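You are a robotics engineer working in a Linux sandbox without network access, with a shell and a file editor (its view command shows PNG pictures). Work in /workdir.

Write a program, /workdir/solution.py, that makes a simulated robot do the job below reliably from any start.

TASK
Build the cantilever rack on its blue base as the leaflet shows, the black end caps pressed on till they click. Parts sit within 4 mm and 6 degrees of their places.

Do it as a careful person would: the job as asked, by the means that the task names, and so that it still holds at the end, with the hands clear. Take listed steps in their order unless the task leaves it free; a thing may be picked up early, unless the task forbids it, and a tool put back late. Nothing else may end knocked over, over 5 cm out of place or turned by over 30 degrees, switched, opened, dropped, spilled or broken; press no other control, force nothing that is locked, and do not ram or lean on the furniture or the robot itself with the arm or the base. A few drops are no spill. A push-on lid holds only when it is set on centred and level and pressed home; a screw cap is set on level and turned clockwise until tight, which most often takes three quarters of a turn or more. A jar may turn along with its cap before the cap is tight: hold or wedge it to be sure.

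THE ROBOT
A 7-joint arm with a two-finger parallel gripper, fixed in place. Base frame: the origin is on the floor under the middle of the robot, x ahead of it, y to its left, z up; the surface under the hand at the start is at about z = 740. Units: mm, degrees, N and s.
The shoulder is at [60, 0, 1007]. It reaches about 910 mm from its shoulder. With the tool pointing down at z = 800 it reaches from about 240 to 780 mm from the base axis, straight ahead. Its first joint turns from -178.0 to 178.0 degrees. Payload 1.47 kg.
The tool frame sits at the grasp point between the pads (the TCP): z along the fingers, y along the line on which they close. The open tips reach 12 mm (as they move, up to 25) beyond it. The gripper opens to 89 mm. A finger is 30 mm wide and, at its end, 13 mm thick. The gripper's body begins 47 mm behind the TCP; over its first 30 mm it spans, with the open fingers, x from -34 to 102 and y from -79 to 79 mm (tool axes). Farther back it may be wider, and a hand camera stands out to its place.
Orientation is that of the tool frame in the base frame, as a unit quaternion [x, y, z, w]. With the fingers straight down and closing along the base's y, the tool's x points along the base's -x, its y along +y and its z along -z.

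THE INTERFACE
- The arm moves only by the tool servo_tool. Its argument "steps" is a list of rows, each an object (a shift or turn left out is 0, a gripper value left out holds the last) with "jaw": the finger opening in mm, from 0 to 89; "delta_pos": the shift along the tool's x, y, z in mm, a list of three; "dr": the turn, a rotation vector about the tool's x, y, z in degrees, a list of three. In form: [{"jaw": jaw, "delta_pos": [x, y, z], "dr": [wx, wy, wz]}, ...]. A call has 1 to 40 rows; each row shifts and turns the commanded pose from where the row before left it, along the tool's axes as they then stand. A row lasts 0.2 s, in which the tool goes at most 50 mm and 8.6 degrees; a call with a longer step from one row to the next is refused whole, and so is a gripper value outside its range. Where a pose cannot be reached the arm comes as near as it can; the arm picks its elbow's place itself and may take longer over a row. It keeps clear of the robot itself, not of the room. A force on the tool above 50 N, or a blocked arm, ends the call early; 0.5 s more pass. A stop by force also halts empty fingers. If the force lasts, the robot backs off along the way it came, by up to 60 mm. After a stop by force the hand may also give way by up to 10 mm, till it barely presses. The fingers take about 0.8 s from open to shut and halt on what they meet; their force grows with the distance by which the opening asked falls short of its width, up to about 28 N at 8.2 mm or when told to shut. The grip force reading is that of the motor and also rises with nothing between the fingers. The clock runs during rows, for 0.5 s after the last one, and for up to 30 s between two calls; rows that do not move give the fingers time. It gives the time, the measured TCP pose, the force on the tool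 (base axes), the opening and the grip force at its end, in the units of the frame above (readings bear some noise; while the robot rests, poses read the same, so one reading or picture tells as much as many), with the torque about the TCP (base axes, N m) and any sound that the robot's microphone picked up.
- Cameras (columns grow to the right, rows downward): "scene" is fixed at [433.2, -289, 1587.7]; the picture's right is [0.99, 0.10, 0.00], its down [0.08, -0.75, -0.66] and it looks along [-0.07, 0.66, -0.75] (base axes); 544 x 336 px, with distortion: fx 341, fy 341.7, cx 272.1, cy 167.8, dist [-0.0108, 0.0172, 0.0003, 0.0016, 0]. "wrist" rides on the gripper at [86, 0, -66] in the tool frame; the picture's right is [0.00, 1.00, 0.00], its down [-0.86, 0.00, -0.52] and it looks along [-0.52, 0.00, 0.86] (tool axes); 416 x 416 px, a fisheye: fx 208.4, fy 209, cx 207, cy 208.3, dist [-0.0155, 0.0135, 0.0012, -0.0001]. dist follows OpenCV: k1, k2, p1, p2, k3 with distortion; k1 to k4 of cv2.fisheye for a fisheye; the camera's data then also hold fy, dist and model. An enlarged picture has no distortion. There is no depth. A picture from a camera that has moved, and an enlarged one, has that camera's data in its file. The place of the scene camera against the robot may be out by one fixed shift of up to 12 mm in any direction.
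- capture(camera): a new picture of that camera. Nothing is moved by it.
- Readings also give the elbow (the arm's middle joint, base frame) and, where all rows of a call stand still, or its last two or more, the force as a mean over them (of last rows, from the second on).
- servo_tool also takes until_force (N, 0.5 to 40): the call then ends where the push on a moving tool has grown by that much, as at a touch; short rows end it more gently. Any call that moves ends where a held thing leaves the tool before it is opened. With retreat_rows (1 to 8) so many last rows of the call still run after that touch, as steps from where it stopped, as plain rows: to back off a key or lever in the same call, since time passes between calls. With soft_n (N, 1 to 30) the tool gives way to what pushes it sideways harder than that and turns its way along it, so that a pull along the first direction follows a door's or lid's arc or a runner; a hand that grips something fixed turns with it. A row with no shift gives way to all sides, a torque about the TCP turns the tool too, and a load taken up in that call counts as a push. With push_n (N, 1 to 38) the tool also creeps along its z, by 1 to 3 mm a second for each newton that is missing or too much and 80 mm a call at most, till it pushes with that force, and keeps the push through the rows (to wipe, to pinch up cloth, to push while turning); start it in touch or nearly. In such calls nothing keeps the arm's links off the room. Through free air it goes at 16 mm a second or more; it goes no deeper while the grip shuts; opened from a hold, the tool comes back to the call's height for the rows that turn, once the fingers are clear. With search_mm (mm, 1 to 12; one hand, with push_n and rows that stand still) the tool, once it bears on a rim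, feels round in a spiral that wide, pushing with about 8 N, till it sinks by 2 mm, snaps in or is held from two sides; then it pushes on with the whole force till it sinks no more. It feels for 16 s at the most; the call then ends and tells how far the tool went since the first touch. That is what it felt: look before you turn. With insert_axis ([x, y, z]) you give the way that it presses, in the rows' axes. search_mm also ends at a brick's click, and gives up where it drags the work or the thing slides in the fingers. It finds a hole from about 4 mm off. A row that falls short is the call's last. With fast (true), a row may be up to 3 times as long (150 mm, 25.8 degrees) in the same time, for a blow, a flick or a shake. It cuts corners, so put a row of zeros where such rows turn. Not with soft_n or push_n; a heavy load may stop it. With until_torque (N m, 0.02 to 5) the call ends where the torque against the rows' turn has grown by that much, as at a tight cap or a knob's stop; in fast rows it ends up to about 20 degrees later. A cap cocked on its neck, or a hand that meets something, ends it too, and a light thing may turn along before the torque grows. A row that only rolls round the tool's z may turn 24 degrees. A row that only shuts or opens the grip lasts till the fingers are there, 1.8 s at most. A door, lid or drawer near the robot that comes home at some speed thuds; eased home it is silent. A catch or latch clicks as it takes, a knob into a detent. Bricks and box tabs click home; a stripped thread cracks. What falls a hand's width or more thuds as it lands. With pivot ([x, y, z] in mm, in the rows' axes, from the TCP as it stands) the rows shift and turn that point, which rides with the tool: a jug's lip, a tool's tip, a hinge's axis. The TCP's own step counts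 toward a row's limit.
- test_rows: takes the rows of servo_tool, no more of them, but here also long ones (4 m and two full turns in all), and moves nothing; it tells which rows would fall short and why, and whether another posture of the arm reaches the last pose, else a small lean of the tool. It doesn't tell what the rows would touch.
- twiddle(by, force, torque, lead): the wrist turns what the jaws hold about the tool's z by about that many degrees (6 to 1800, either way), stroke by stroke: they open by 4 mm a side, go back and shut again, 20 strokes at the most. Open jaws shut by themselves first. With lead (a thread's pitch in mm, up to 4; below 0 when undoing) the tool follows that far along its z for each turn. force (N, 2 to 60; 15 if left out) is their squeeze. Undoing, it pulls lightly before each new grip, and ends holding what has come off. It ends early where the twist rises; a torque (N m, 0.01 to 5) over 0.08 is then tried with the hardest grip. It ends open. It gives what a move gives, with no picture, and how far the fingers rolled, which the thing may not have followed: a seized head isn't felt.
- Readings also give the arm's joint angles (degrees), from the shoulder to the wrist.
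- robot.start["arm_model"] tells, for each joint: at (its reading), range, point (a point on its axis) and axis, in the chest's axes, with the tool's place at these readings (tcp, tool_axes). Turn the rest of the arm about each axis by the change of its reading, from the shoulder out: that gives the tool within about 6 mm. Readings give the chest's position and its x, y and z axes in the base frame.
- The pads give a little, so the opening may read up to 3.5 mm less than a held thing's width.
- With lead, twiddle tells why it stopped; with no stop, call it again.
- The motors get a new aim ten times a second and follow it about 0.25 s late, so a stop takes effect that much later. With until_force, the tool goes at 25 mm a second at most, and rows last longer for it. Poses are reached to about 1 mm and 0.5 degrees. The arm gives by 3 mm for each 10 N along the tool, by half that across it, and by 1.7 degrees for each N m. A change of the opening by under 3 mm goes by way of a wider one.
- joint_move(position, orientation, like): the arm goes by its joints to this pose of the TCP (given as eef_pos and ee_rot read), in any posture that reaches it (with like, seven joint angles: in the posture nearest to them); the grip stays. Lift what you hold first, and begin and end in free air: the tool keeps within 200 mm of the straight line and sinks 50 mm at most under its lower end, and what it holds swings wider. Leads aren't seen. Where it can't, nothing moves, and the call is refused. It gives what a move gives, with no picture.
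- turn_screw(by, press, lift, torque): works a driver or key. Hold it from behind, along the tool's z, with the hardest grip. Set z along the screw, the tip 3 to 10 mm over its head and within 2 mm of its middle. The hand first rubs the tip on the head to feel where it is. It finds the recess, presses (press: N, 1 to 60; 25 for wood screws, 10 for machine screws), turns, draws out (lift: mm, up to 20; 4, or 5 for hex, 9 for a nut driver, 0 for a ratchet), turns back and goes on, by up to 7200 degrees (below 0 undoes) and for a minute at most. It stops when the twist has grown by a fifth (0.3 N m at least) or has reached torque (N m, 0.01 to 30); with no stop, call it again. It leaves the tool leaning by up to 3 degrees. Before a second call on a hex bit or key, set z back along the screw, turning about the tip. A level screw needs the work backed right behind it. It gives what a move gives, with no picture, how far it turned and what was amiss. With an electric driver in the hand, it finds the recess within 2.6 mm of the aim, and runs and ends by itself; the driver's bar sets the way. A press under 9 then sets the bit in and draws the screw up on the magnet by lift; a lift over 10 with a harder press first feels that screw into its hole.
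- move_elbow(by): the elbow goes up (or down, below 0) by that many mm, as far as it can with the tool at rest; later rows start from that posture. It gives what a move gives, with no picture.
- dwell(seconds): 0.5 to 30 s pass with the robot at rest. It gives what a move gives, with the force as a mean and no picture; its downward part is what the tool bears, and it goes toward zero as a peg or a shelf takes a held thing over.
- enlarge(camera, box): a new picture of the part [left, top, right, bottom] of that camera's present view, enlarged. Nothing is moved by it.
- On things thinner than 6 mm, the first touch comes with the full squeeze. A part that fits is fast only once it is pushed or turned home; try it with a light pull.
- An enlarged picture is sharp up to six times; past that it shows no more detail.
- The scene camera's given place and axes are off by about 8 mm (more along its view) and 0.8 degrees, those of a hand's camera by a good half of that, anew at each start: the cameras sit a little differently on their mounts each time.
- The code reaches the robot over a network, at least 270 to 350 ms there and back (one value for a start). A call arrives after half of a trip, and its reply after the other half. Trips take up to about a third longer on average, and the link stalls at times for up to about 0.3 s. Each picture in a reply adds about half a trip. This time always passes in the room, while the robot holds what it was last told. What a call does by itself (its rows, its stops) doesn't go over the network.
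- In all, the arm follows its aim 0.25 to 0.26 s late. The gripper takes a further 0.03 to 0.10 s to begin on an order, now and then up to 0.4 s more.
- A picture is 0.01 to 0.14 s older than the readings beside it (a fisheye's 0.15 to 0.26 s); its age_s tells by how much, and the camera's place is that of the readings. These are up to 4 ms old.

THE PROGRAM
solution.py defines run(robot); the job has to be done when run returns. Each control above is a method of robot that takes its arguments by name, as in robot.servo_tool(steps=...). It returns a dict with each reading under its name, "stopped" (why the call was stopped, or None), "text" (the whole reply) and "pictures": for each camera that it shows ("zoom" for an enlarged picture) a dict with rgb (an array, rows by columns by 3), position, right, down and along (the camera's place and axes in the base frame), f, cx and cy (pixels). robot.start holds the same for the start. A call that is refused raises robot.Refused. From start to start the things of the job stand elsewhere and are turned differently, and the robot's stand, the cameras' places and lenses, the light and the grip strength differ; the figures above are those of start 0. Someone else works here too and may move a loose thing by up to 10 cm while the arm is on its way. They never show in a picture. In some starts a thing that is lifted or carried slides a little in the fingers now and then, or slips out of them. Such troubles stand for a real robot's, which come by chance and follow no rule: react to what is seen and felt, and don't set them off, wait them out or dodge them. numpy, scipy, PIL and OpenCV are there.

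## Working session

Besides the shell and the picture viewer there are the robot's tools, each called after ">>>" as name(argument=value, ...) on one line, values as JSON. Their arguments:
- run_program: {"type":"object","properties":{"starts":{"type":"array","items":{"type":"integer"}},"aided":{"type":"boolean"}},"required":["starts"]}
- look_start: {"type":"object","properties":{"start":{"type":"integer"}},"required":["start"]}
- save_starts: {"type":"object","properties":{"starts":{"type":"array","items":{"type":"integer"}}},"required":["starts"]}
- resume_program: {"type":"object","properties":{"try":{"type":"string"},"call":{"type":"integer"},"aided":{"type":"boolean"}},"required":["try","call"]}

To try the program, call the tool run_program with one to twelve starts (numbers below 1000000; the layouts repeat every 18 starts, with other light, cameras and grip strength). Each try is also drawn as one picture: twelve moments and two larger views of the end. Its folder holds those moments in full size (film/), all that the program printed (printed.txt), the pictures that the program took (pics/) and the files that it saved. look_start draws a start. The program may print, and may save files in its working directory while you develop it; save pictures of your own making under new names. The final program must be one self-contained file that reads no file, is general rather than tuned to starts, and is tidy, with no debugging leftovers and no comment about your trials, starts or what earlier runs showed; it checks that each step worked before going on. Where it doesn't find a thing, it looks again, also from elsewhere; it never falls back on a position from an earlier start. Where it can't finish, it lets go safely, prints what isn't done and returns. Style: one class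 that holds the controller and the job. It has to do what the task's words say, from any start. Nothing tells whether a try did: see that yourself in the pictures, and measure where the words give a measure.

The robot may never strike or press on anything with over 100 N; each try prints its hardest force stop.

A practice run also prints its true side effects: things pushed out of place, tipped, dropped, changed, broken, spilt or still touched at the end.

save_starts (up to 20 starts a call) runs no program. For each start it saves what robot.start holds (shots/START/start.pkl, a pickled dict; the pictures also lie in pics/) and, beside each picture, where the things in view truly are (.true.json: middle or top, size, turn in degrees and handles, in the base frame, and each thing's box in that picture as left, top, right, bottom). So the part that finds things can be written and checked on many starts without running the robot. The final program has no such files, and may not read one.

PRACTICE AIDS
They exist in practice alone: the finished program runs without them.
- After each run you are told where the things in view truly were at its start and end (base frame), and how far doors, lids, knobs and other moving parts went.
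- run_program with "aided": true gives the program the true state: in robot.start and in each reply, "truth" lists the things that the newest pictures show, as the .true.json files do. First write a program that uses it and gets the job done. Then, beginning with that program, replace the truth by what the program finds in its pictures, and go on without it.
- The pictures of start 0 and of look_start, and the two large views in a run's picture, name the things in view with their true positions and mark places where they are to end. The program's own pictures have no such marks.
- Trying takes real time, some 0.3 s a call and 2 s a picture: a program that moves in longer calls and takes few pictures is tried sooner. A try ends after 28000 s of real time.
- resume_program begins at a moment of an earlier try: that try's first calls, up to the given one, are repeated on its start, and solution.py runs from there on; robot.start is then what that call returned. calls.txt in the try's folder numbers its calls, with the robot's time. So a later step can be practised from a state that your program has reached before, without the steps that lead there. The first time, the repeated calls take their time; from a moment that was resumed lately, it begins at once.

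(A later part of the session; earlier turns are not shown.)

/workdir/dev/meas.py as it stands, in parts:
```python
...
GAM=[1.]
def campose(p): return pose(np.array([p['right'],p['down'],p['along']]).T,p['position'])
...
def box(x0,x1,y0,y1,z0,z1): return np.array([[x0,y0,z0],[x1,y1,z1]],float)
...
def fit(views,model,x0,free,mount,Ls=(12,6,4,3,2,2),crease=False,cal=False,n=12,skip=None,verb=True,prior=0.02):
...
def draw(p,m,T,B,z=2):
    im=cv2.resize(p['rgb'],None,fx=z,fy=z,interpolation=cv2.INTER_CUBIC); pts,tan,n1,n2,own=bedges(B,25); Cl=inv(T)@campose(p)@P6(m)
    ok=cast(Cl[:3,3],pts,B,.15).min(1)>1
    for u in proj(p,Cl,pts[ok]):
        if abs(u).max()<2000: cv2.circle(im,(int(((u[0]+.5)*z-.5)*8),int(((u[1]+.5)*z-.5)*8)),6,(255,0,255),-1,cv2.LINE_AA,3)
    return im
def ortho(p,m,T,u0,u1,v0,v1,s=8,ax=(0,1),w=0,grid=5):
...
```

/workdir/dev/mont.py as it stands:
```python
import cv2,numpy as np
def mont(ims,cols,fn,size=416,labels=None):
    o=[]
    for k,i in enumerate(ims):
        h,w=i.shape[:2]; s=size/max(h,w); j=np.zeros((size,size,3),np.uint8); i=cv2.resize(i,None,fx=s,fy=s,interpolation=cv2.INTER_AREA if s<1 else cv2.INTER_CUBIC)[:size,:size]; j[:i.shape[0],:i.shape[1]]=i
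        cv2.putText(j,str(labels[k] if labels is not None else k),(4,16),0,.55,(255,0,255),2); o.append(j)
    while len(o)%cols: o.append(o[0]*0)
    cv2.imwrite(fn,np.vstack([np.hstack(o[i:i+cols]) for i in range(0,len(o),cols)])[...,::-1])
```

>>> run_program(starts=[36,37,38,39,40,41,42,43,44])

```text
start 36: the program ran to its end; ended at 55 s after 35 calls; force stops 0; side effects: none; picture: runs/009_start36/film.png
truly, at the start (base frame, mm): blue rack base middle [262.0, 375.0, 771.0], turned -48.0 degrees; blue upright middle [705.0, 274.0, 860.0], turned -17.0 degrees; blue upright middle [602.0, 323.0, 878.0], turned -112.0 degrees; orange arm middle [-5.0, 618.0, 774.0], turned -61.0 degrees; yellow stop pin middle [468.0, 388.0, 759.0], turned 28.0 degrees; orange arm middle [22.0, 569.0, 774.0], turned -61.0 degrees; yellow stop pin middle [413.0, 37.0, 759.0], turned 177.0 degrees; orange arm middle [-58.0, 664.0, 750.0], turned 149.0 degrees; yellow stop pin middle [350.0, 108.0, 759.0], turned -162.0 degrees; orange arm middle [137.0, 704.0, 773.0], turned -37.0 degrees; yellow stop pin middle [294.0, 203.0, 759.0], turned 148.0 degrees; orange arm middle [147.0, 567.0, 774.0], turned -15.0 degrees; yellow stop pin middle [621.0, 149.0, 759.0], turned -17.0 degrees; orange arm middle [-12.0, 469.0, 746.0], turned 153.0 degrees; yellow stop pin middle [528.0, 181.0, 759.0], turned -156.0 degrees; green back tie middle [433.0, 483.0, 762.0], turned 80.0 degrees
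truly, at the end (base frame, mm): blue rack base middle [262.0, 375.0, 771.0], turned -48.0 degrees; blue upright middle [705.0, 274.0, 860.0], turned -17.0 degrees; blue upright middle [602.0, 323.0, 878.0], turned -112.0 degrees; orange arm middle [-5.0, 618.0, 774.0], turned -61.0 degrees; yellow stop pin middle [468.0, 388.0, 759.0], turned 28.0 degrees; orange arm middle [22.0, 569.0, 774.0], turned -61.0 degrees; yellow stop pin middle [413.0, 37.0, 759.0], turned 177.0 degrees; orange arm middle [-58.0, 664.0, 750.0], turned 149.0 degrees; yellow stop pin middle [350.0, 108.0, 759.0], turned -162.0 degrees; orange arm middle [137.0, 704.0, 773.0], turned -37.0 degrees; yellow stop pin middle [294.0, 203.0, 759.0], turned 148.0 degrees; orange arm middle [147.0, 567.0, 774.0], turned -15.0 degrees; yellow stop pin middle [621.0, 149.0, 759.0], turned -17.0 degrees; orange arm middle [-12.0, 469.0, 746.0], turned 153.0 degrees; yellow stop pin middle [528.0, 181.0, 759.0], turned -156.0 degrees; green back tie middle [433.0, 483.0, 762.0], turned 80.0 degrees
go [ 433.  259. 1130.] err [-0.4  1.3 -0.6] [-0.11 -0.11  0.  ] F [-0.3, 0.4, -0.5] None sim 1.3 real 0.8 []
no ik [ 112.61710239  651.11905804 1128.60422469] 1.5972296960137753
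no ik [ 309.0312602   404.03591159 1206.16170077] 17.288367312073166
no ik [  96.28604772  666.12653106 1104.20596305] 29.475853785769665
['stopped', 'text', '2.52 times; it has an f, cx and cy of its own', 'pictures']

start 37: the program ran to its end; ended at 42 s after 27 calls; force stops 0; side effects: none; picture: runs/009_start37/film.png
truly, at the start (base frame, mm): blue rack base middle [398.0, 310.0, 771.0], turned -41.0 degrees; blue upright middle [443.0, 121.0, 860.0], turned -152.0 degrees; blue upright middle [685.0, 326.0, 860.0], turned -179.0 degrees; orange arm middle [310.0, 548.0, 774.0], turned -99.0 degrees; yellow stop pin middle [704.0, 66.0, 759.0], turned 174.0 degrees; orange arm middle [104.0, 547.0, 750.0], turned -123.0 degrees; yellow stop pin middle [336.0, 186.0, 759.0], turned -77.0 degrees; orange arm middle [109.0, 456.0, 750.0], turned -147.0 degrees; yellow stop pin middle [396.0, 150.0, 759.0], turned -122.0 degrees; orange arm middle [187.0, 592.0, 750.0], turned -63.0 degrees; yellow stop pin middle [567.0, 283.0, 759.0], turned 25.0 degrees; orange arm middle [297.0, 717.0, 750.0], turned -95.0 degrees; yellow stop pin middle [627.0, -94.0, 759.0], turned 103.0 degrees; orange arm middle [390.0, 482.0, 760.0], turned -74.0 degrees; yellow stop pin middle [609.0, -18.0, 759.0], turned 84.0 degrees; green back tie middle [498.0, 405.0, 762.0], turned -35.0 degrees
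truly, at the end (base frame, mm): blue rack base middle [398.0, 310.0, 771.0], turned -41.0 degrees; blue upright middle [443.0, 121.0, 860.0], turned -152.0 degrees; blue upright middle [685.0, 326.0, 860.0], turned -179.0 degrees; orange arm middle [310.0, 548.0, 774.0], turned -99.0 degrees; yellow stop pin middle [704.0, 66.0, 759.0], turned 174.0 degrees; orange arm middle [104.0, 547.0, 750.0], turned -123.0 degrees; yellow stop pin middle [336.0, 186.0, 759.0], turned -77.0 degrees; orange arm middle [109.0, 456.0, 750.0], turned -147.0 degrees; yellow stop pin middle [396.0, 150.0, 759.0], turned -122.0 degrees; orange arm middle [187.0, 592.0, 750.0], turned -63.0 degrees; yellow stop pin middle [567.0, 283.0, 759.0], turned 25.0 degrees; orange arm middle [297.0, 717.0, 750.0], turned -95.0 degrees; yellow stop pin middle [627.0, -94.0, 759.0], turned 103.0 degrees; orange arm middle [390.0, 482.0, 760.0], turned -74.0 degrees; yellow stop pin middle [609.0, -18.0, 759.0], turned 84.0 degrees; green back tie middle [498.0, 405.0, 762.0], turned -35.0 degrees
go [ 222.  311. 1130.] err [0.5 0.7 0.2] [0. 0. 0.] F [-0.3, 0.7, -0.9] None sim 1.3 real 0.8 []
no ik [ 716.94885416  139.02850266 1131.18882289] 29.52104250329497
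no ik [ 626.06834368  255.72703704 1134.50564376] 10.477053786095999
no ik [ 538.45121265  371.71921349 1135.77254404] 4.806056267017371
no ik [ 453.04212061  489.59482921 1134.35812933] 16.257478261522408
no ik [ 365.10563177  606.77918616 1130.12115012] 31.985762934111744
no ik [ 451.95670298  321.98740176 1206.16170077] 39.46073179786521
no ik [ 309.94232783  602.22106911 1103.50742871] 17.12208055307382

start 38: the program ran to its end; ended at 38 s after 27 calls; force stops 0; side effects: none; picture: runs/009_start38/film.png
truly, at the start (base frame, mm): blue rack base middle [332.0, 375.0, 771.0], turned -45.0 degrees; blue upright middle [487.0, 172.0, 785.0], turned -29.0 degrees; blue upright middle [595.0, 84.0, 860.0], turned 33.0 degrees; orange arm middle [148.0, 434.0, 759.0], turned 45.0 degrees; yellow stop pin middle [489.0, 112.0, 747.0], turned 45.0 degrees; orange arm middle [79.0, 649.0, 750.0], turned -7.0 degrees; yellow stop pin middle [279.0, 265.0, 759.0], turned -27.0 degrees; orange arm middle [173.0, 720.0, 755.0], turned -140.0 degrees; yellow stop pin middle [568.0, 460.0, 759.0], turned -169.0 degrees; orange arm middle [341.0, 589.0, 750.0], turned -36.0 degrees; yellow stop pin middle [221.0, 308.0, 759.0], turned -79.0 degrees; orange arm middle [193.0, 577.0, 759.0], turned 141.0 degrees; yellow stop pin middle [682.0, 176.0, 759.0], turned -97.0 degrees; orange arm middle [197.0, 504.0, 759.0], turned 144.0 degrees; yellow stop pin middle [610.0, 31.0, 759.0], turned -112.0 degrees; green back tie middle [661.0, 376.0, 747.0], turned -31.0 degrees
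truly, at the end (base frame, mm): blue rack base middle [332.0, 375.0, 771.0], turned -45.0 degrees; blue upright middle [487.0, 172.0, 785.0], turned -29.0 degrees; blue upright middle [595.0, 84.0, 860.0], turned 33.0 degrees; orange arm middle [148.0, 434.0, 759.0], turned 45.0 degrees; yellow stop pin middle [489.0, 112.0, 747.0], turned 45.0 degrees; orange arm middle [79.0, 649.0, 750.0], turned -7.0 degrees; yellow stop pin middle [279.0, 265.0, 759.0], turned -27.0 degrees; orange arm middle [173.0, 720.0, 755.0], turned -140.0 degrees; yellow stop pin middle [568.0, 460.0, 759.0], turned -169.0 degrees; orange arm middle [341.0, 589.0, 750.0], turned -36.0 degrees; yellow stop pin middle [221.0, 308.0, 759.0], turned -79.0 degrees; orange arm middle [193.0, 577.0, 759.0], turned 141.0 degrees; yellow stop pin middle [682.0, 176.0, 759.0], turned -97.0 degrees; orange arm middle [197.0, 504.0, 759.0], turned 144.0 degrees; yellow stop pin middle [610.0, 31.0, 759.0], turned -112.0 degrees; green back tie middle [661.0, 376.0, 747.0], turned -31.0 degrees
go [ 236.  290. 1130.] err [-0.9 -0.4  0.3] [0. 0. 0.] F [0.1, -0.1, -0.9] None sim 1.3 real 0.8 []
no ik [ 668.64199897  262.82746833 1132.14433008] 28.45029447988023
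no ik [ 566.83979668  361.18816317 1134.97477344] 15.078542735822614
no ik [ 467.9498146   459.79816351 1135.73046365] 13.770588672363461
no ik [ 370.44432878  560.68505025 1134.0647477 ] 23.74990443419084
no ik [ 266.04912743  649.63416111 1127.82308839] 25.935767278707456
no ik [ 382.4759109   397.52123479 1206.16170077] 42.58215367088633
no ik [ 261.71243777  630.23865662 1103.46981617] 23.78325023048016

start 39: the program ran to its end; ended at 37 s after 27 calls; force stops 0; side effects: none; picture: runs/009_start39/film.png
truly, at the start (base frame, mm): blue rack base middle [135.0, 453.0, 771.0], turned -3.0 degrees; blue upright middle [507.0, 450.0, 860.0], turned -45.0 degrees; blue upright middle [413.0, 356.0, 860.0], turned -169.0 degrees; orange arm middle [-193.0, 408.0, 763.0], turned 23.0 degrees; yellow stop pin middle [498.0, 550.0, 759.0], turned -97.0 degrees; orange arm middle [-304.0, 528.0, 750.0], turned -173.0 degrees; yellow stop pin middle [453.0, 515.0, 759.0], turned 44.0 degrees; orange arm middle [-112.0, 455.0, 774.0], turned -3.0 degrees; yellow stop pin middle [497.0, 337.0, 759.0], turned -99.0 degrees; orange arm middle [-38.0, 336.0, 750.0], turned 83.0 degrees; yellow stop pin middle [316.0, 337.0, 759.0], turned 137.0 degrees; orange arm middle [-167.0, 570.0, 774.0], turned 140.0 degrees; yellow stop pin middle [437.0, 410.0, 759.0], turned -71.0 degrees; orange arm middle [-32.0, 624.0, 763.0], turned 28.0 degrees; yellow stop pin middle [217.0, 325.0, 759.0], turned 98.0 degrees; green back tie middle [228.0, 715.0, 747.0], turned -76.0 degrees
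truly, at the end (base frame, mm): blue rack base middle [135.0, 453.0, 771.0], turned -3.0 degrees; blue upright middle [507.0, 450.0, 860.0], turned -45.0 degrees; blue upright middle [413.0, 356.0, 860.0], turned -169.0 degrees; orange arm middle [-193.0, 408.0, 763.0], turned 23.0 degrees; yellow stop pin middle [498.0, 550.0, 759.0], turned -97.0 degrees; orange arm middle [-304.0, 528.0, 750.0], turned -173.0 degrees; yellow stop pin middle [453.0, 515.0, 759.0], turned 44.0 degrees; orange arm middle [-112.0, 455.0, 774.0], turned -3.0 degrees; yellow stop pin middle [497.0, 337.0, 759.0], turned -99.0 degrees; orange arm middle [-38.0, 336.0, 750.0], turned 83.0 degrees; yellow stop pin middle [316.0, 337.0, 759.0], turned 137.0 degrees; orange arm middle [-167.0, 570.0, 774.0], turned 140.0 degrees; yellow stop pin middle [437.0, 410.0, 759.0], turned -71.0 degrees; orange arm middle [-32.0, 624.0, 763.0], turned 28.0 degrees; yellow stop pin middle [217.0, 325.0, 759.0], turned 98.0 degrees; green back tie middle [228.0, 715.0, 747.0], turned -76.0 degrees
go [ 168.  320. 1130.] err [ 1.3 -0.5 -0.3] [-0.11  0.    0.  ] F [-0.5, 0.0, -0.2] None sim 1.3 real 0.9 []
refused it found no way there; nothing moved
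no ik [ 401.82614634  587.26968781 1129.13787159] 31.209156999096926
no ik [ 265.95619284  612.00923779 1134.80141411] 30.538756072269845
no ik [ 125.86523805  624.94998402 1135.78331049] 23.189453169232713
no ik [ -14.05604917  640.4413966  1134.37374232] 27.08608162860648
no ik [-153.24399629  646.23660921 1129.01819355] 28.47054858519485
no ik [ 170.08357644  495.71025945 1206.16170077] 39.8214759101125
refused it found no way there; nothing moved

start 40: the program ran to its end; ended at 48 s after 32 calls; force stops 0; side effects: none; picture: runs/009_start40/film.png
truly, at the start (base frame, mm): blue rack base middle [245.0, 393.0, 771.0], turned -11.0 degrees; blue upright middle [683.0, 520.0, 860.0], turned 31.0 degrees; blue upright middle [517.0, 502.0, 878.0], turned -161.0 degrees; orange arm middle [-59.0, 323.0, 755.0], turned 99.0 degrees; yellow stop pin middle [455.0, 469.0, 759.0], turned 1.0 degrees; orange arm middle [15.0, 476.0, 765.0], turned 5.0 degrees; yellow stop pin middle [487.0, 296.0, 759.0], turned 9.0 degrees; orange arm middle [-21.0, 585.0, 755.0], turned -106.0 degrees; yellow stop pin middle [400.0, 526.0, 759.0], turned -33.0 degrees; orange arm middle [-119.0, 392.0, 750.0], turned 103.0 degrees; yellow stop pin middle [646.0, 412.0, 759.0], turned 142.0 degrees; orange arm middle [-104.0, 470.0, 750.0], turned 45.0 degrees; yellow stop pin middle [570.0, 311.0, 759.0], turned 17.0 degrees; orange arm middle [92.0, 604.0, 763.0], turned 102.0 degrees; yellow stop pin middle [397.0, 287.0, 759.0], turned -52.0 degrees; green back tie middle [412.0, 665.0, 747.0], turned -90.0 degrees
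truly, at the end (base frame, mm): blue rack base middle [245.0, 393.0, 771.0], turned -11.0 degrees; blue upright middle [683.0, 520.0, 860.0], turned 31.0 degrees; blue upright middle [517.0, 502.0, 878.0], turned -161.0 degrees; orange arm middle [-59.0, 323.0, 755.0], turned 99.0 degrees; yellow stop pin middle [455.0, 469.0, 759.0], turned 1.0 degrees; orange arm middle [15.0, 476.0, 765.0], turned 5.0 degrees; yellow stop pin middle [487.0, 296.0, 759.0], turned 9.0 degrees; orange arm middle [-21.0, 585.0, 755.0], turned -106.0 degrees; yellow stop pin middle [400.0, 526.0, 759.0], turned -33.0 degrees; orange arm middle [-119.0, 392.0, 750.0], turned 103.0 degrees; yellow stop pin middle [646.0, 412.0, 759.0], turned 142.0 degrees; orange arm middle [-104.0, 470.0, 750.0], turned 45.0 degrees; yellow stop pin middle [570.0, 311.0, 759.0], turned 17.0 degrees; orange arm middle [92.0, 604.0, 763.0], turned 102.0 degrees; yellow stop pin middle [397.0, 287.0, 759.0], turned -52.0 degrees; green back tie middle [412.0, 665.0, 747.0], turned -90.0 degrees
go [ 422.  243. 1130.] err [ 1.3 -0.8  0.9] [ 0.   -0.11  0.  ] F [0.9, 0.7, 0.0] None sim 1.2 real 0.7 []
no ik [ 409.24392298  580.89187017 1130.89733386] 35.75453632077183
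no ik [ 270.96977028  586.12516975 1134.71464005] 14.87630126314464
no ik [ 290.39126253  424.53818137 1206.16170077] 22.995126701791563
refused it found no way there; nothing moved
no ik [ 581.67593073  382.20766419 1103.7632748 ] 14.065801763940268

start 41: the program ran to its end; ended at 47 s after 30 calls; force stops 0; side effects: none; picture: runs/009_start41/film.png
truly, at the start (base frame, mm): blue rack base middle [336.0, 367.0, 771.0], turned -91.0 degrees; blue upright middle [428.0, 635.0, 860.0], turned 1.0 degrees; blue upright middle [749.0, 502.0, 860.0], turned 69.0 degrees; orange arm middle [-74.0, 309.0, 758.0], turned -7.0 degrees; yellow stop pin middle [472.0, 675.0, 759.0], turned 102.0 degrees; orange arm middle [-12.0, 581.0, 750.0], turned 3.0 degrees; yellow stop pin middle [779.0, 344.0, 759.0], turned -98.0 degrees; orange arm middle [177.0, 540.0, 750.0], turned -2.0 degrees; yellow stop pin middle [439.0, 527.0, 759.0], turned -67.0 degrees; orange arm middle [-138.0, 383.0, 750.0], turned 84.0 degrees; yellow stop pin middle [477.0, 336.0, 759.0], turned -120.0 degrees; orange arm middle [40.0, 498.0, 774.0], turned -7.0 degrees; yellow stop pin middle [460.0, 414.0, 759.0], turned 92.0 degrees; orange arm middle [-54.0, 490.0, 758.0], turned -90.0 degrees; yellow stop pin middle [691.0, 291.0, 759.0], turned 162.0 degrees; green back tie middle [309.0, 516.0, 762.0], turned 3.0 degrees
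truly, at the end (base frame, mm): blue rack base middle [336.0, 367.0, 771.0], turned -91.0 degrees; blue upright middle [428.0, 635.0, 860.0], turned 1.0 degrees; blue upright middle [749.0, 502.0, 860.0], turned 69.0 degrees; orange arm middle [-74.0, 309.0, 758.0], turned -7.0 degrees; yellow stop pin middle [472.0, 675.0, 759.0], turned 102.0 degrees; orange arm middle [-12.0, 581.0, 750.0], turned 3.0 degrees; yellow stop pin middle [779.0, 344.0, 759.0], turned -98.0 degrees; orange arm middle [177.0, 540.0, 750.0], turned -2.0 degrees; yellow stop pin middle [439.0, 527.0, 759.0], turned -67.0 degrees; orange arm middle [-138.0, 383.0, 750.0], turned 84.0 degrees; yellow stop pin middle [477.0, 336.0, 759.0], turned -120.0 degrees; orange arm middle [40.0, 498.0, 774.0], turned -7.0 degrees; yellow stop pin middle [460.0, 414.0, 759.0], turned 92.0 degrees; orange arm middle [-54.0, 490.0, 758.0], turned -90.0 degrees; yellow stop pin middle [691.0, 291.0, 759.0], turned 162.0 degrees; green back tie middle [309.0, 516.0, 762.0], turned 3.0 degrees
go [ 199.  428. 1130.] err [-1.3 -0.2  1.4] [-0.11  0.    0.  ] F [0.0, 0.2, 0.4] None sim 1.3 real 0.7 []
no ik [ 151.34603903  596.46262899 1136.10005683] 3.7613026213182468
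no ik [ 308.69789471  593.22892779 1134.2310241 ] 26.509233413475666
no ik [ 452.43314813  561.64723303 1124.12992761] 17.187655389354457
no ik [ 386.85754604  388.64563716 1206.16170077] 39.84428012216847
refused it found no way there; nothing moved
no ik [ 608.26474886  406.13087209 1094.79905299] 10.866695517779265

start 42: the program ran to its end; ended at 50 s after 31 calls; force stops 0; side effects: none; picture: runs/009_start42/film.png
truly, at the start (base frame, mm): blue rack base middle [337.0, 273.0, 771.0], turned -42.0 degrees; blue upright middle [427.0, 393.0, 780.0], turned -139.0 degrees; blue upright middle [540.0, 163.0, 860.0], turned 49.0 degrees; orange arm middle [32.0, 513.0, 750.0], turned -176.0 degrees; yellow stop pin middle [703.0, 77.0, 759.0], turned 42.0 degrees; orange arm middle [267.0, 423.0, 753.0], turned 145.0 degrees; yellow stop pin middle [547.0, -27.0, 759.0], turned 43.0 degrees; orange arm middle [203.0, 425.0, 774.0], turned -43.0 degrees; yellow stop pin middle [467.0, 317.0, 759.0], turned 39.0 degrees; orange arm middle [172.0, 679.0, 750.0], turned -4.0 degrees; yellow stop pin middle [432.0, 123.0, 765.0], turned -27.0 degrees; orange arm middle [182.0, 509.0, 773.0], turned -40.0 degrees; yellow stop pin middle [311.0, 143.0, 759.0], turned 28.0 degrees; orange arm middle [154.0, 352.0, 751.0], turned 65.0 degrees; yellow stop pin middle [627.0, 612.0, 747.0], turned -78.0 degrees; green back tie middle [637.0, 371.0, 747.0], turned -40.0 degrees
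truly, at the end (base frame, mm): blue rack base middle [337.0, 273.0, 771.0], turned -42.0 degrees; blue upright middle [427.0, 393.0, 780.0], turned -139.0 degrees; blue upright middle [540.0, 163.0, 860.0], turned 49.0 degrees; orange arm middle [32.0, 513.0, 750.0], turned -176.0 degrees; yellow stop pin middle [703.0, 77.0, 759.0], turned 42.0 degrees; orange arm middle [267.0, 423.0, 753.0], turned 145.0 degrees; yellow stop pin middle [547.0, -27.0, 759.0], turned 43.0 degrees; orange arm middle [203.0, 425.0, 774.0], turned -43.0 degrees; yellow stop pin middle [467.0, 317.0, 759.0], turned 39.0 degrees; orange arm middle [172.0, 679.0, 750.0], turned -4.0 degrees; yellow stop pin middle [432.0, 123.0, 765.0], turned -27.0 degrees; orange arm middle [182.0, 509.0, 773.0], turned -40.0 degrees; yellow stop pin middle [311.0, 143.0, 759.0], turned 28.0 degrees; orange arm middle [154.0, 352.0, 751.0], turned 65.0 degrees; yellow stop pin middle [627.0, 612.0, 747.0], turned -78.0 degrees; green back tie middle [637.0, 371.0, 747.0], turned -40.0 degrees
go [ 379.  375. 1130.] err [ 0.7 -0.6  1.2] [0. 0. 0.] F [0.3, 0.7, 0.0] None sim 1.5 real 1.3 []
no ik [ 692.95940161  258.87426396 1125.16139302] 20.33256527541
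no ik [ 622.15954472  371.12072402 1134.4727889 ] 47.7966182577558
no ik [ 522.77834069  467.68237176 1135.7614025 ] 43.06408630612527
no ik [ 424.52158937  565.45509766 1134.74347895] 48.33963063517463
no ik [ 311.21881678  635.15302269 1125.73034439] 22.34941909100262

start 43: the program ran to its end; ended at 54 s after 35 calls; force stops 0; side effects: none; picture: runs/009_start43/film.png
truly, at the start (base frame, mm): blue rack base middle [360.0, 361.0, 771.0], turned -179.0 degrees; blue upright middle [619.0, 167.0, 860.0], turned 34.0 degrees; blue upright middle [417.0, 220.0, 860.0], turned -35.0 degrees; orange arm middle [395.0, 727.0, 750.0], turned 158.0 degrees; yellow stop pin middle [347.0, 236.0, 759.0], turned -126.0 degrees; orange arm middle [331.0, 600.0, 759.0], turned 47.0 degrees; yellow stop pin middle [705.0, 169.0, 759.0], turned 107.0 degrees; orange arm middle [396.0, 574.0, 774.0], turned 27.0 degrees; yellow stop pin middle [636.0, 0.0, 759.0], turned 122.0 degrees; orange arm middle [519.0, 676.0, 750.0], turned 6.0 degrees; yellow stop pin middle [388.0, 7.0, 759.0], turned -144.0 degrees; orange arm middle [522.0, 569.0, 774.0], turned -90.0 degrees; yellow stop pin middle [680.0, 341.0, 759.0], turned -68.0 degrees; orange arm middle [523.0, 513.0, 774.0], turned -90.0 degrees; yellow stop pin middle [461.0, -135.0, 759.0], turned 179.0 degrees; green back tie middle [513.0, 323.0, 762.0], turned 95.0 degrees
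truly, at the end (base frame, mm): blue rack base middle [360.0, 361.0, 771.0], turned -179.0 degrees; blue upright middle [619.0, 167.0, 860.0], turned 34.0 degrees; blue upright middle [417.0, 220.0, 860.0], turned -35.0 degrees; orange arm middle [395.0, 727.0, 750.0], turned 158.0 degrees; yellow stop pin middle [347.0, 236.0, 759.0], turned -126.0 degrees; orange arm middle [331.0, 600.0, 759.0], turned 47.0 degrees; yellow stop pin middle [705.0, 169.0, 759.0], turned 107.0 degrees; orange arm middle [396.0, 574.0, 774.0], turned 27.0 degrees; yellow stop pin middle [636.0, 0.0, 759.0], turned 122.0 degrees; orange arm middle [519.0, 676.0, 750.0], turned 6.0 degrees; yellow stop pin middle [388.0, 7.0, 759.0], turned -144.0 degrees; orange arm middle [522.0, 569.0, 774.0], turned -90.0 degrees; yellow stop pin middle [680.0, 341.0, 759.0], turned -68.0 degrees; orange arm middle [523.0, 513.0, 774.0], turned -90.0 degrees; yellow stop pin middle [461.0, -135.0, 759.0], turned 179.0 degrees; green back tie middle [513.0, 323.0, 762.0], turned 95.0 degrees
go [ 273.  242. 1130.] err [-2.2  1.1  1.6] [-0.11 -0.11  0.  ] F [-0.1, 0.2, 0.1] None sim 1.5 real 0.8 []
no ik [ 579.20322476  443.08110033 1126.24405185] 23.47596736321493
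no ik [ 617.40513121  307.28751239 1134.46244072] 22.947273560847815
no ik [ 411.84842163  380.15110369 1206.16170077] 46.69508255065795

start 44: the program ran to its end; ended at 46 s after 31 calls; force stops 0; side effects: none; picture: runs/009_start44/film.png
truly, at the start (base frame, mm): blue rack base middle [507.0, 226.0, 771.0], turned -87.0 degrees; blue upright middle [547.0, -153.0, 860.0], turned 35.0 degrees; blue upright middle [611.0, 192.0, 765.0], turned 159.0 degrees; orange arm middle [562.0, 548.0, 765.0], turned -95.0 degrees; yellow stop pin middle [394.0, 262.0, 759.0], turned -116.0 degrees; orange arm middle [467.0, 645.0, 755.0], turned -81.0 degrees; yellow stop pin middle [612.0, -193.0, 759.0], turned -78.0 degrees; orange arm middle [409.0, 491.0, 759.0], turned 98.0 degrees; yellow stop pin middle [406.0, 91.0, 759.0], turned -84.0 degrees; orange arm middle [689.0, 598.0, 750.0], turned 2.0 degrees; yellow stop pin middle [537.0, 344.0, 747.0], turned 101.0 degrees; orange arm middle [577.0, 476.0, 774.0], turned -112.0 degrees; yellow stop pin middle [731.0, -64.0, 759.0], turned 84.0 degrees; orange arm middle [555.0, 379.0, 754.0], turned 89.0 degrees; yellow stop pin middle [395.0, 227.0, 759.0], turned 81.0 degrees; green back tie middle [788.0, 129.0, 747.0], turned -104.0 degrees
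truly, at the end (base frame, mm): blue rack base middle [507.0, 226.0, 771.0], turned -87.0 degrees; blue upright middle [547.0, -153.0, 860.0], turned 35.0 degrees; blue upright middle [611.0, 192.0, 765.0], turned 159.0 degrees; orange arm middle [562.0, 548.0, 765.0], turned -95.0 degrees; yellow stop pin middle [394.0, 262.0, 759.0], turned -116.0 degrees; orange arm middle [467.0, 645.0, 755.0], turned -81.0 degrees; yellow stop pin middle [612.0, -193.0, 759.0], turned -78.0 degrees; orange arm middle [409.0, 491.0, 759.0], turned 98.0 degrees; yellow stop pin middle [406.0, 91.0, 759.0], turned -84.0 degrees; orange arm middle [689.0, 598.0, 750.0], turned 2.0 degrees; yellow stop pin middle [537.0, 344.0, 747.0], turned 101.0 degrees; orange arm middle [577.0, 476.0, 774.0], turned -112.0 degrees; yellow stop pin middle [731.0, -64.0, 759.0], turned 84.0 degrees; orange arm middle [555.0, 379.0, 754.0], turned 89.0 degrees; yellow stop pin middle [395.0, 227.0, 759.0], turned 81.0 degrees; green back tie middle [788.0, 129.0, 747.0], turned -104.0 degrees
go [ 4.50e+02 -1.00e+00  1.13e+03] err [-1.8 -0.2 -1.7] [ 0.   -0.11  0.  ] F [0.1, -0.4, -0.4] None sim 1.1 real 0.6 []
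no ik [ 637.19833166  364.4918596  1125.32304056] 23.40308781174493
no ik [ 685.87548117  235.03732808 1135.25960478] 48.074215985438244
no ik [ 702.44567282   89.62707053 1135.93964627] 36.860470800230416
no ik [ 721.61921913  -55.65987533 1134.17040808] 37.7520673970009
no ik [ 562.18720367  222.93468609 1206.16170077] 67.37249847941351
```

```bash
cd /workdir; cat > /tmp/h.py <<'E'
import sys;sys.path.insert(0,'/workdir/dev')
from meas import *
ims=[];lab=[]
for s in range(36,45):
    P,L=pickle.load(open(f'runs/009_start{s}/data.pkl','rb'))
    M=np.array([campose(p)[:3,3]-(p['T']@[86.4,0,-66.3,1])[:3] for p in P]); print(s,len(P),M.mean(0),M.std(0))
    if s==36: ims+=[p['rgb'] for p in P]; lab+=[p['tag']+' %d'%p['f'] for p in P]
mont(ims,5,'/tmp/a.png',330,lab)
E
python3 /tmp/h.py
```

```text
36 17 [ 0.13  0.5  -0.07] [0.39 0.5  0.37]
37 13 [0.02 0.63 0.12] [0.49 0.3  0.46]
38 13 [-0.42  0.23  0.14] [0.19 0.36 0.22]
39 12 [ 0.48 -0.19  0.15] [0.74 0.27 0.28]
40 15 [-0.11 -0.42  0.16] [0.79 0.33 0.26]
41 14 [ 0.5  -0.19  0.2 ] [0.54 0.26 0.41]
42 15 [-0.44  0.93  0.21] [0.46 0.31 0.32]
43 17 [-0.38 -0.06  0.08] [0.16 0.26 0.52]
44 15 [-0.18 -0.72  0.3 ] [0.46 0.35 0.33]
```

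View /tmp/a.png

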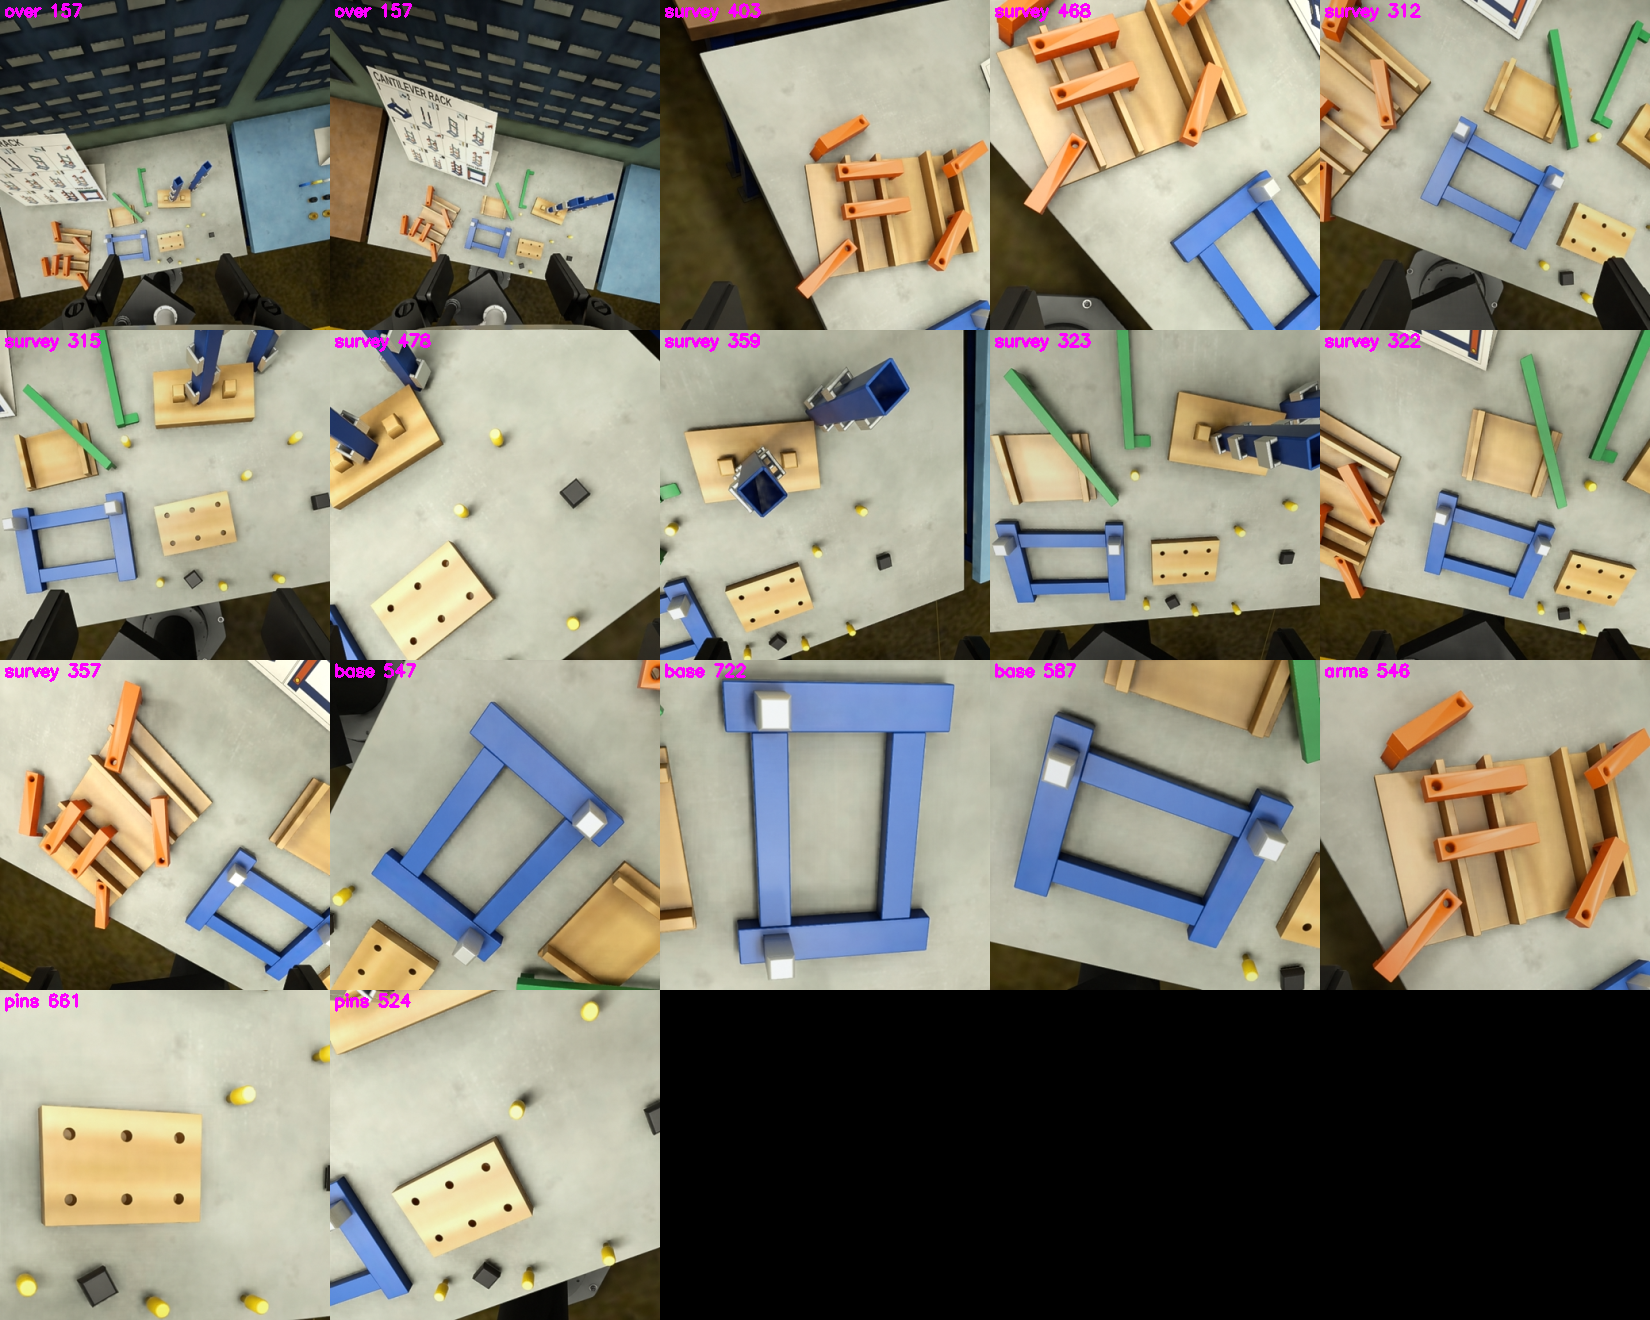

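```bash
cd /workdir; cat > /tmp/h.py <<'E'
import sys;sys.path.insert(0,'/workdir/dev')
from meas import *
GAM[0]=1.6
P,L=pickle.load(open(f'runs/009_start36/data.pkl','rb'))
def base(x): return [box(-106,-74,-80,80,0,22),box(74,106,-80,80,0,22),box(-74,74,37.5,62.5,0,21.3),box(-74,74,-62.5,-37.5,0,21.3),box(-100,-80,40,60,22,62),box(80,100,40,60,22,62)]
x,m,T=fit(P[3:14],base,dict(x=262,y=375,z=740,yaw=-48,rho=2,bias=-.13),['x','y','yaw','z'],np.zeros(9),cal=6,skip=lambda p,o:o>3)
pickle.dump((m,T),open('/tmp/m36.pkl','wb'))
a=ortho(P[14],m,T,-420,-100,-110,200,s=2.5,w=37,grid=10)
b=ortho(P[8],m,T,-120,480,-130,280,s=1.35,w=18,grid=20)
c=ortho(P[1],m,T,-750,750,-350,750,s=.54,w=0,grid=50)
d=ortho(P[1],m,T,-750,750,-350,750,s=.54,w=240,grid=50)
mont([a,b,c,d],2,'/tmp/a.png',810)
E
python3 /tmp/h.py
```

```text
{'x': 262.29, 'y': 374.54, 'yaw': -48.42, 'z': 740.87} [-5.28  2.5  -4.68  0.11  0.48  0.31  0.    0.    0.  ] med 0.2 1275
```

View /tmp/a.png

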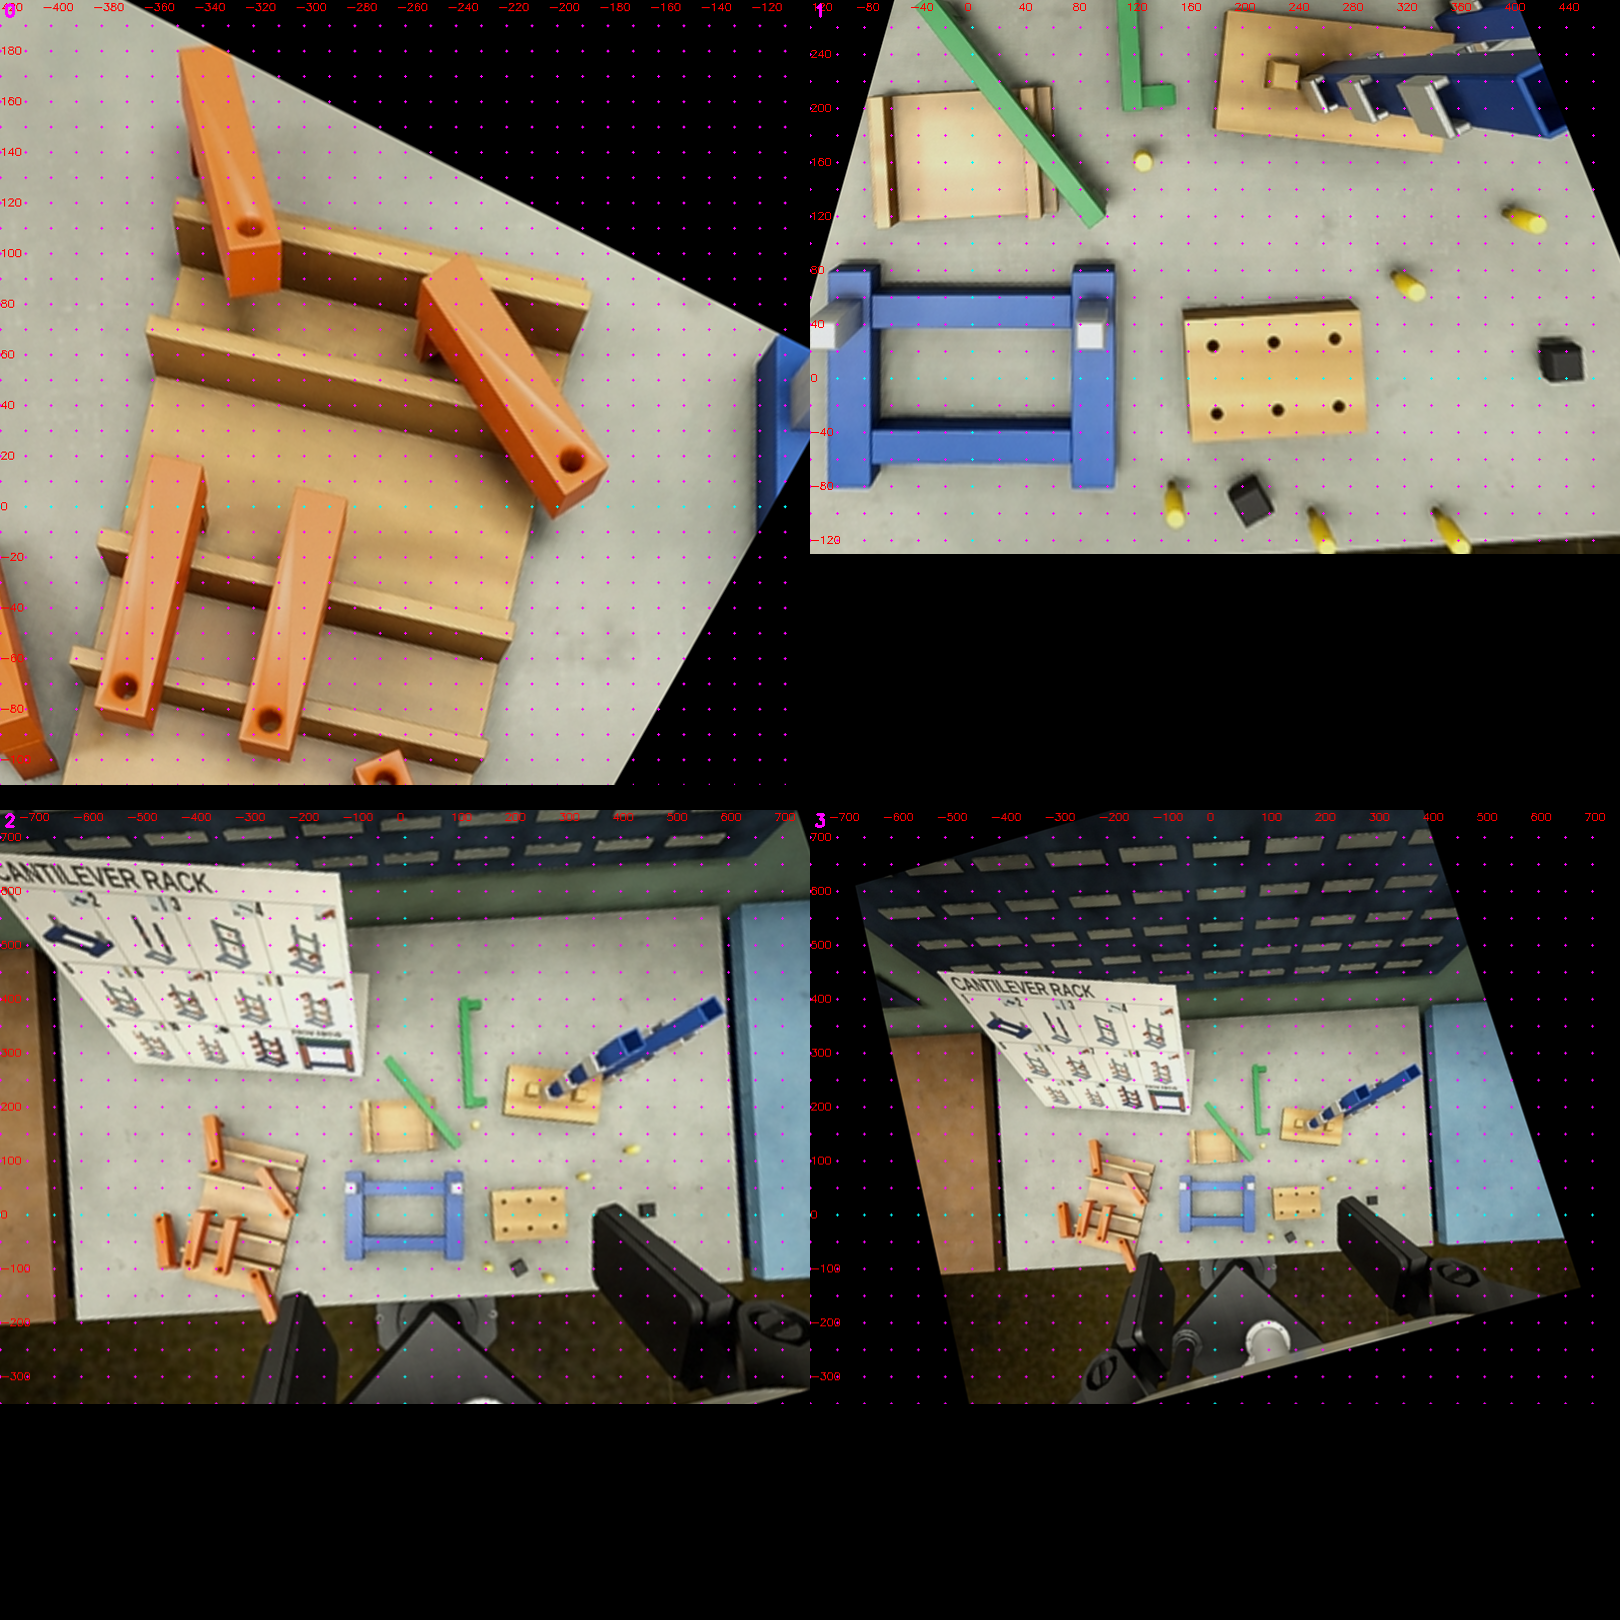

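```bash
cd /workdir; cat > /tmp/h.py <<'E'
import sys;sys.path.insert(0,'/workdir/dev')
from meas import *
GAM[0]=1.6
P,L=pickle.load(open(f'runs/009_start36/data.pkl','rb')); m,T=pickle.load(open('/tmp/m36.pkl','rb'))
def at(x,y,yaw): p=T@[x,y,0,1]; return dict(x=p[0],y=p[1],z=740.4,yaw=-48.4+yaw)
V=P[2:]; ims=[]
def arms(x): return [box(-x['w'],x['w'],x['b0'],x['b1'],0,x['h'])]+[box(-x['rw'],x['rw'],c-x['t'],c+x['t'],x['h'],x['H']) for c in (-x['c2'],-x['c1'],x['c1'],x['c2'])]
x,_,A=fit(V,arms,dict(at(-291,10,-13),w=85,rw=85,b0=-135,b1=118,h=6,H=37,t=4,c1=44.5,c2=92.5),'x y yaw w rw b0 b1 h H t c1 c2'.split(),m,Ls=(6,4,3,2,2),crease=True,n=20)
ims+=[draw(P[k],m,A,arms(x)) for k in(14,3)]
def ties(x): return [box(-x['w'],x['w'],-x['b'],x['b'],0,x['h'])]+[box(c-x['t'],c+x['t'],-x['rb'],x['rb'],x['h'],x['H']) for c in (-x['c'],x['c'])]
x,_,A=fit(V,ties,dict(at(-6,164,3),w=68,b=48,rb=48,h=6,H=28,t=5,c=56),'x y yaw w b rb h H t c'.split(),m,Ls=(6,4,3,2,2),crease=True,n=20)
ims+=[draw(P[k],m,A,ties(x)) for k in(9,)]
def pins(x): return [box(-x['w'],x['w'],-x['b'],x['b'],0,x['h'])]
x,_,A=fit(V,pins,dict(at(224,1,3),w=65,b=45,h=18),'x y yaw w b h'.split(),m,Ls=(6,4,3,2,2),crease=True,n=20)
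def ups(x): return [box(-x['w'],x['w'],-x['b'],x['b'],0,x['h'])]+[box(c-x['t'],c+x['t'],-x['t'],x['t'],x['h'],x['H']) for c in (-x['c'],x['c'])]
x,_,A=fit(V,ups,dict(at(269,221,-6),w=85,b=44,h=18,H=36,t=9,c=42),'x y yaw w b h H t c'.split(),m,Ls=(6,4,3,2,2),crease=True,n=20)
ims+=[draw(P[k],m,A,ups(x)) for k in(5,7)]
def leaf(x): return [box(-x['w'],x['w'],0,x['l'],-2,0)]
x,_,A=fit(P[:6]+P[9:11],leaf,dict(at(-288,270,-3.5),rx=55,w=210,l=297),'x y z yaw rx w l'.split(),m,Ls=(8,6,4,3,2,2),crease=True,n=40)
ims+=[draw(P[k],m,A,leaf(x)) for k in(1,)]
mont(ims,3,'/tmp/a.png',540)
E
python3 /tmp/h.py
```

```text
{'x': 76.79, 'y': 598.02, 'yaw': -61.4, 'w': 84.46, 'rw': 84.93, 'b0': -131.64, 'b1': 123.85, 'h': 6.93, 'H': 34.59, 't': 0.05, 'c1': 43.46, 'c2': 91.63}  med 0.44 2618
{'x': 378.3, 'y': 491.33, 'yaw': -45.1, 'w': 69.44, 'b': 47.67, 'rb': 47.7, 'h': 8.05, 'H': 26.93, 't': 4.7, 'c': 54.91}  med 0.31 1796
{'x': 413.66, 'y': 208.62, 'yaw': -45.01, 'w': 64.88, 'b': 44.87, 'h': 21.19}  med 0.19 1223
{'x': 605.68, 'y': 318.96, 'yaw': -54.4, 'w': 84.73, 'b': 44.71, 'h': 15.93, 'H': 35.26, 't': 8.58, 'c': 42.01}  med 0.3 1230
{'x': 272.2, 'y': 766.51, 'z': 745.83, 'yaw': -51.71, 'rx': 59.57, 'w': 209.18, 'l': 298.23}  med 0.19 730
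```

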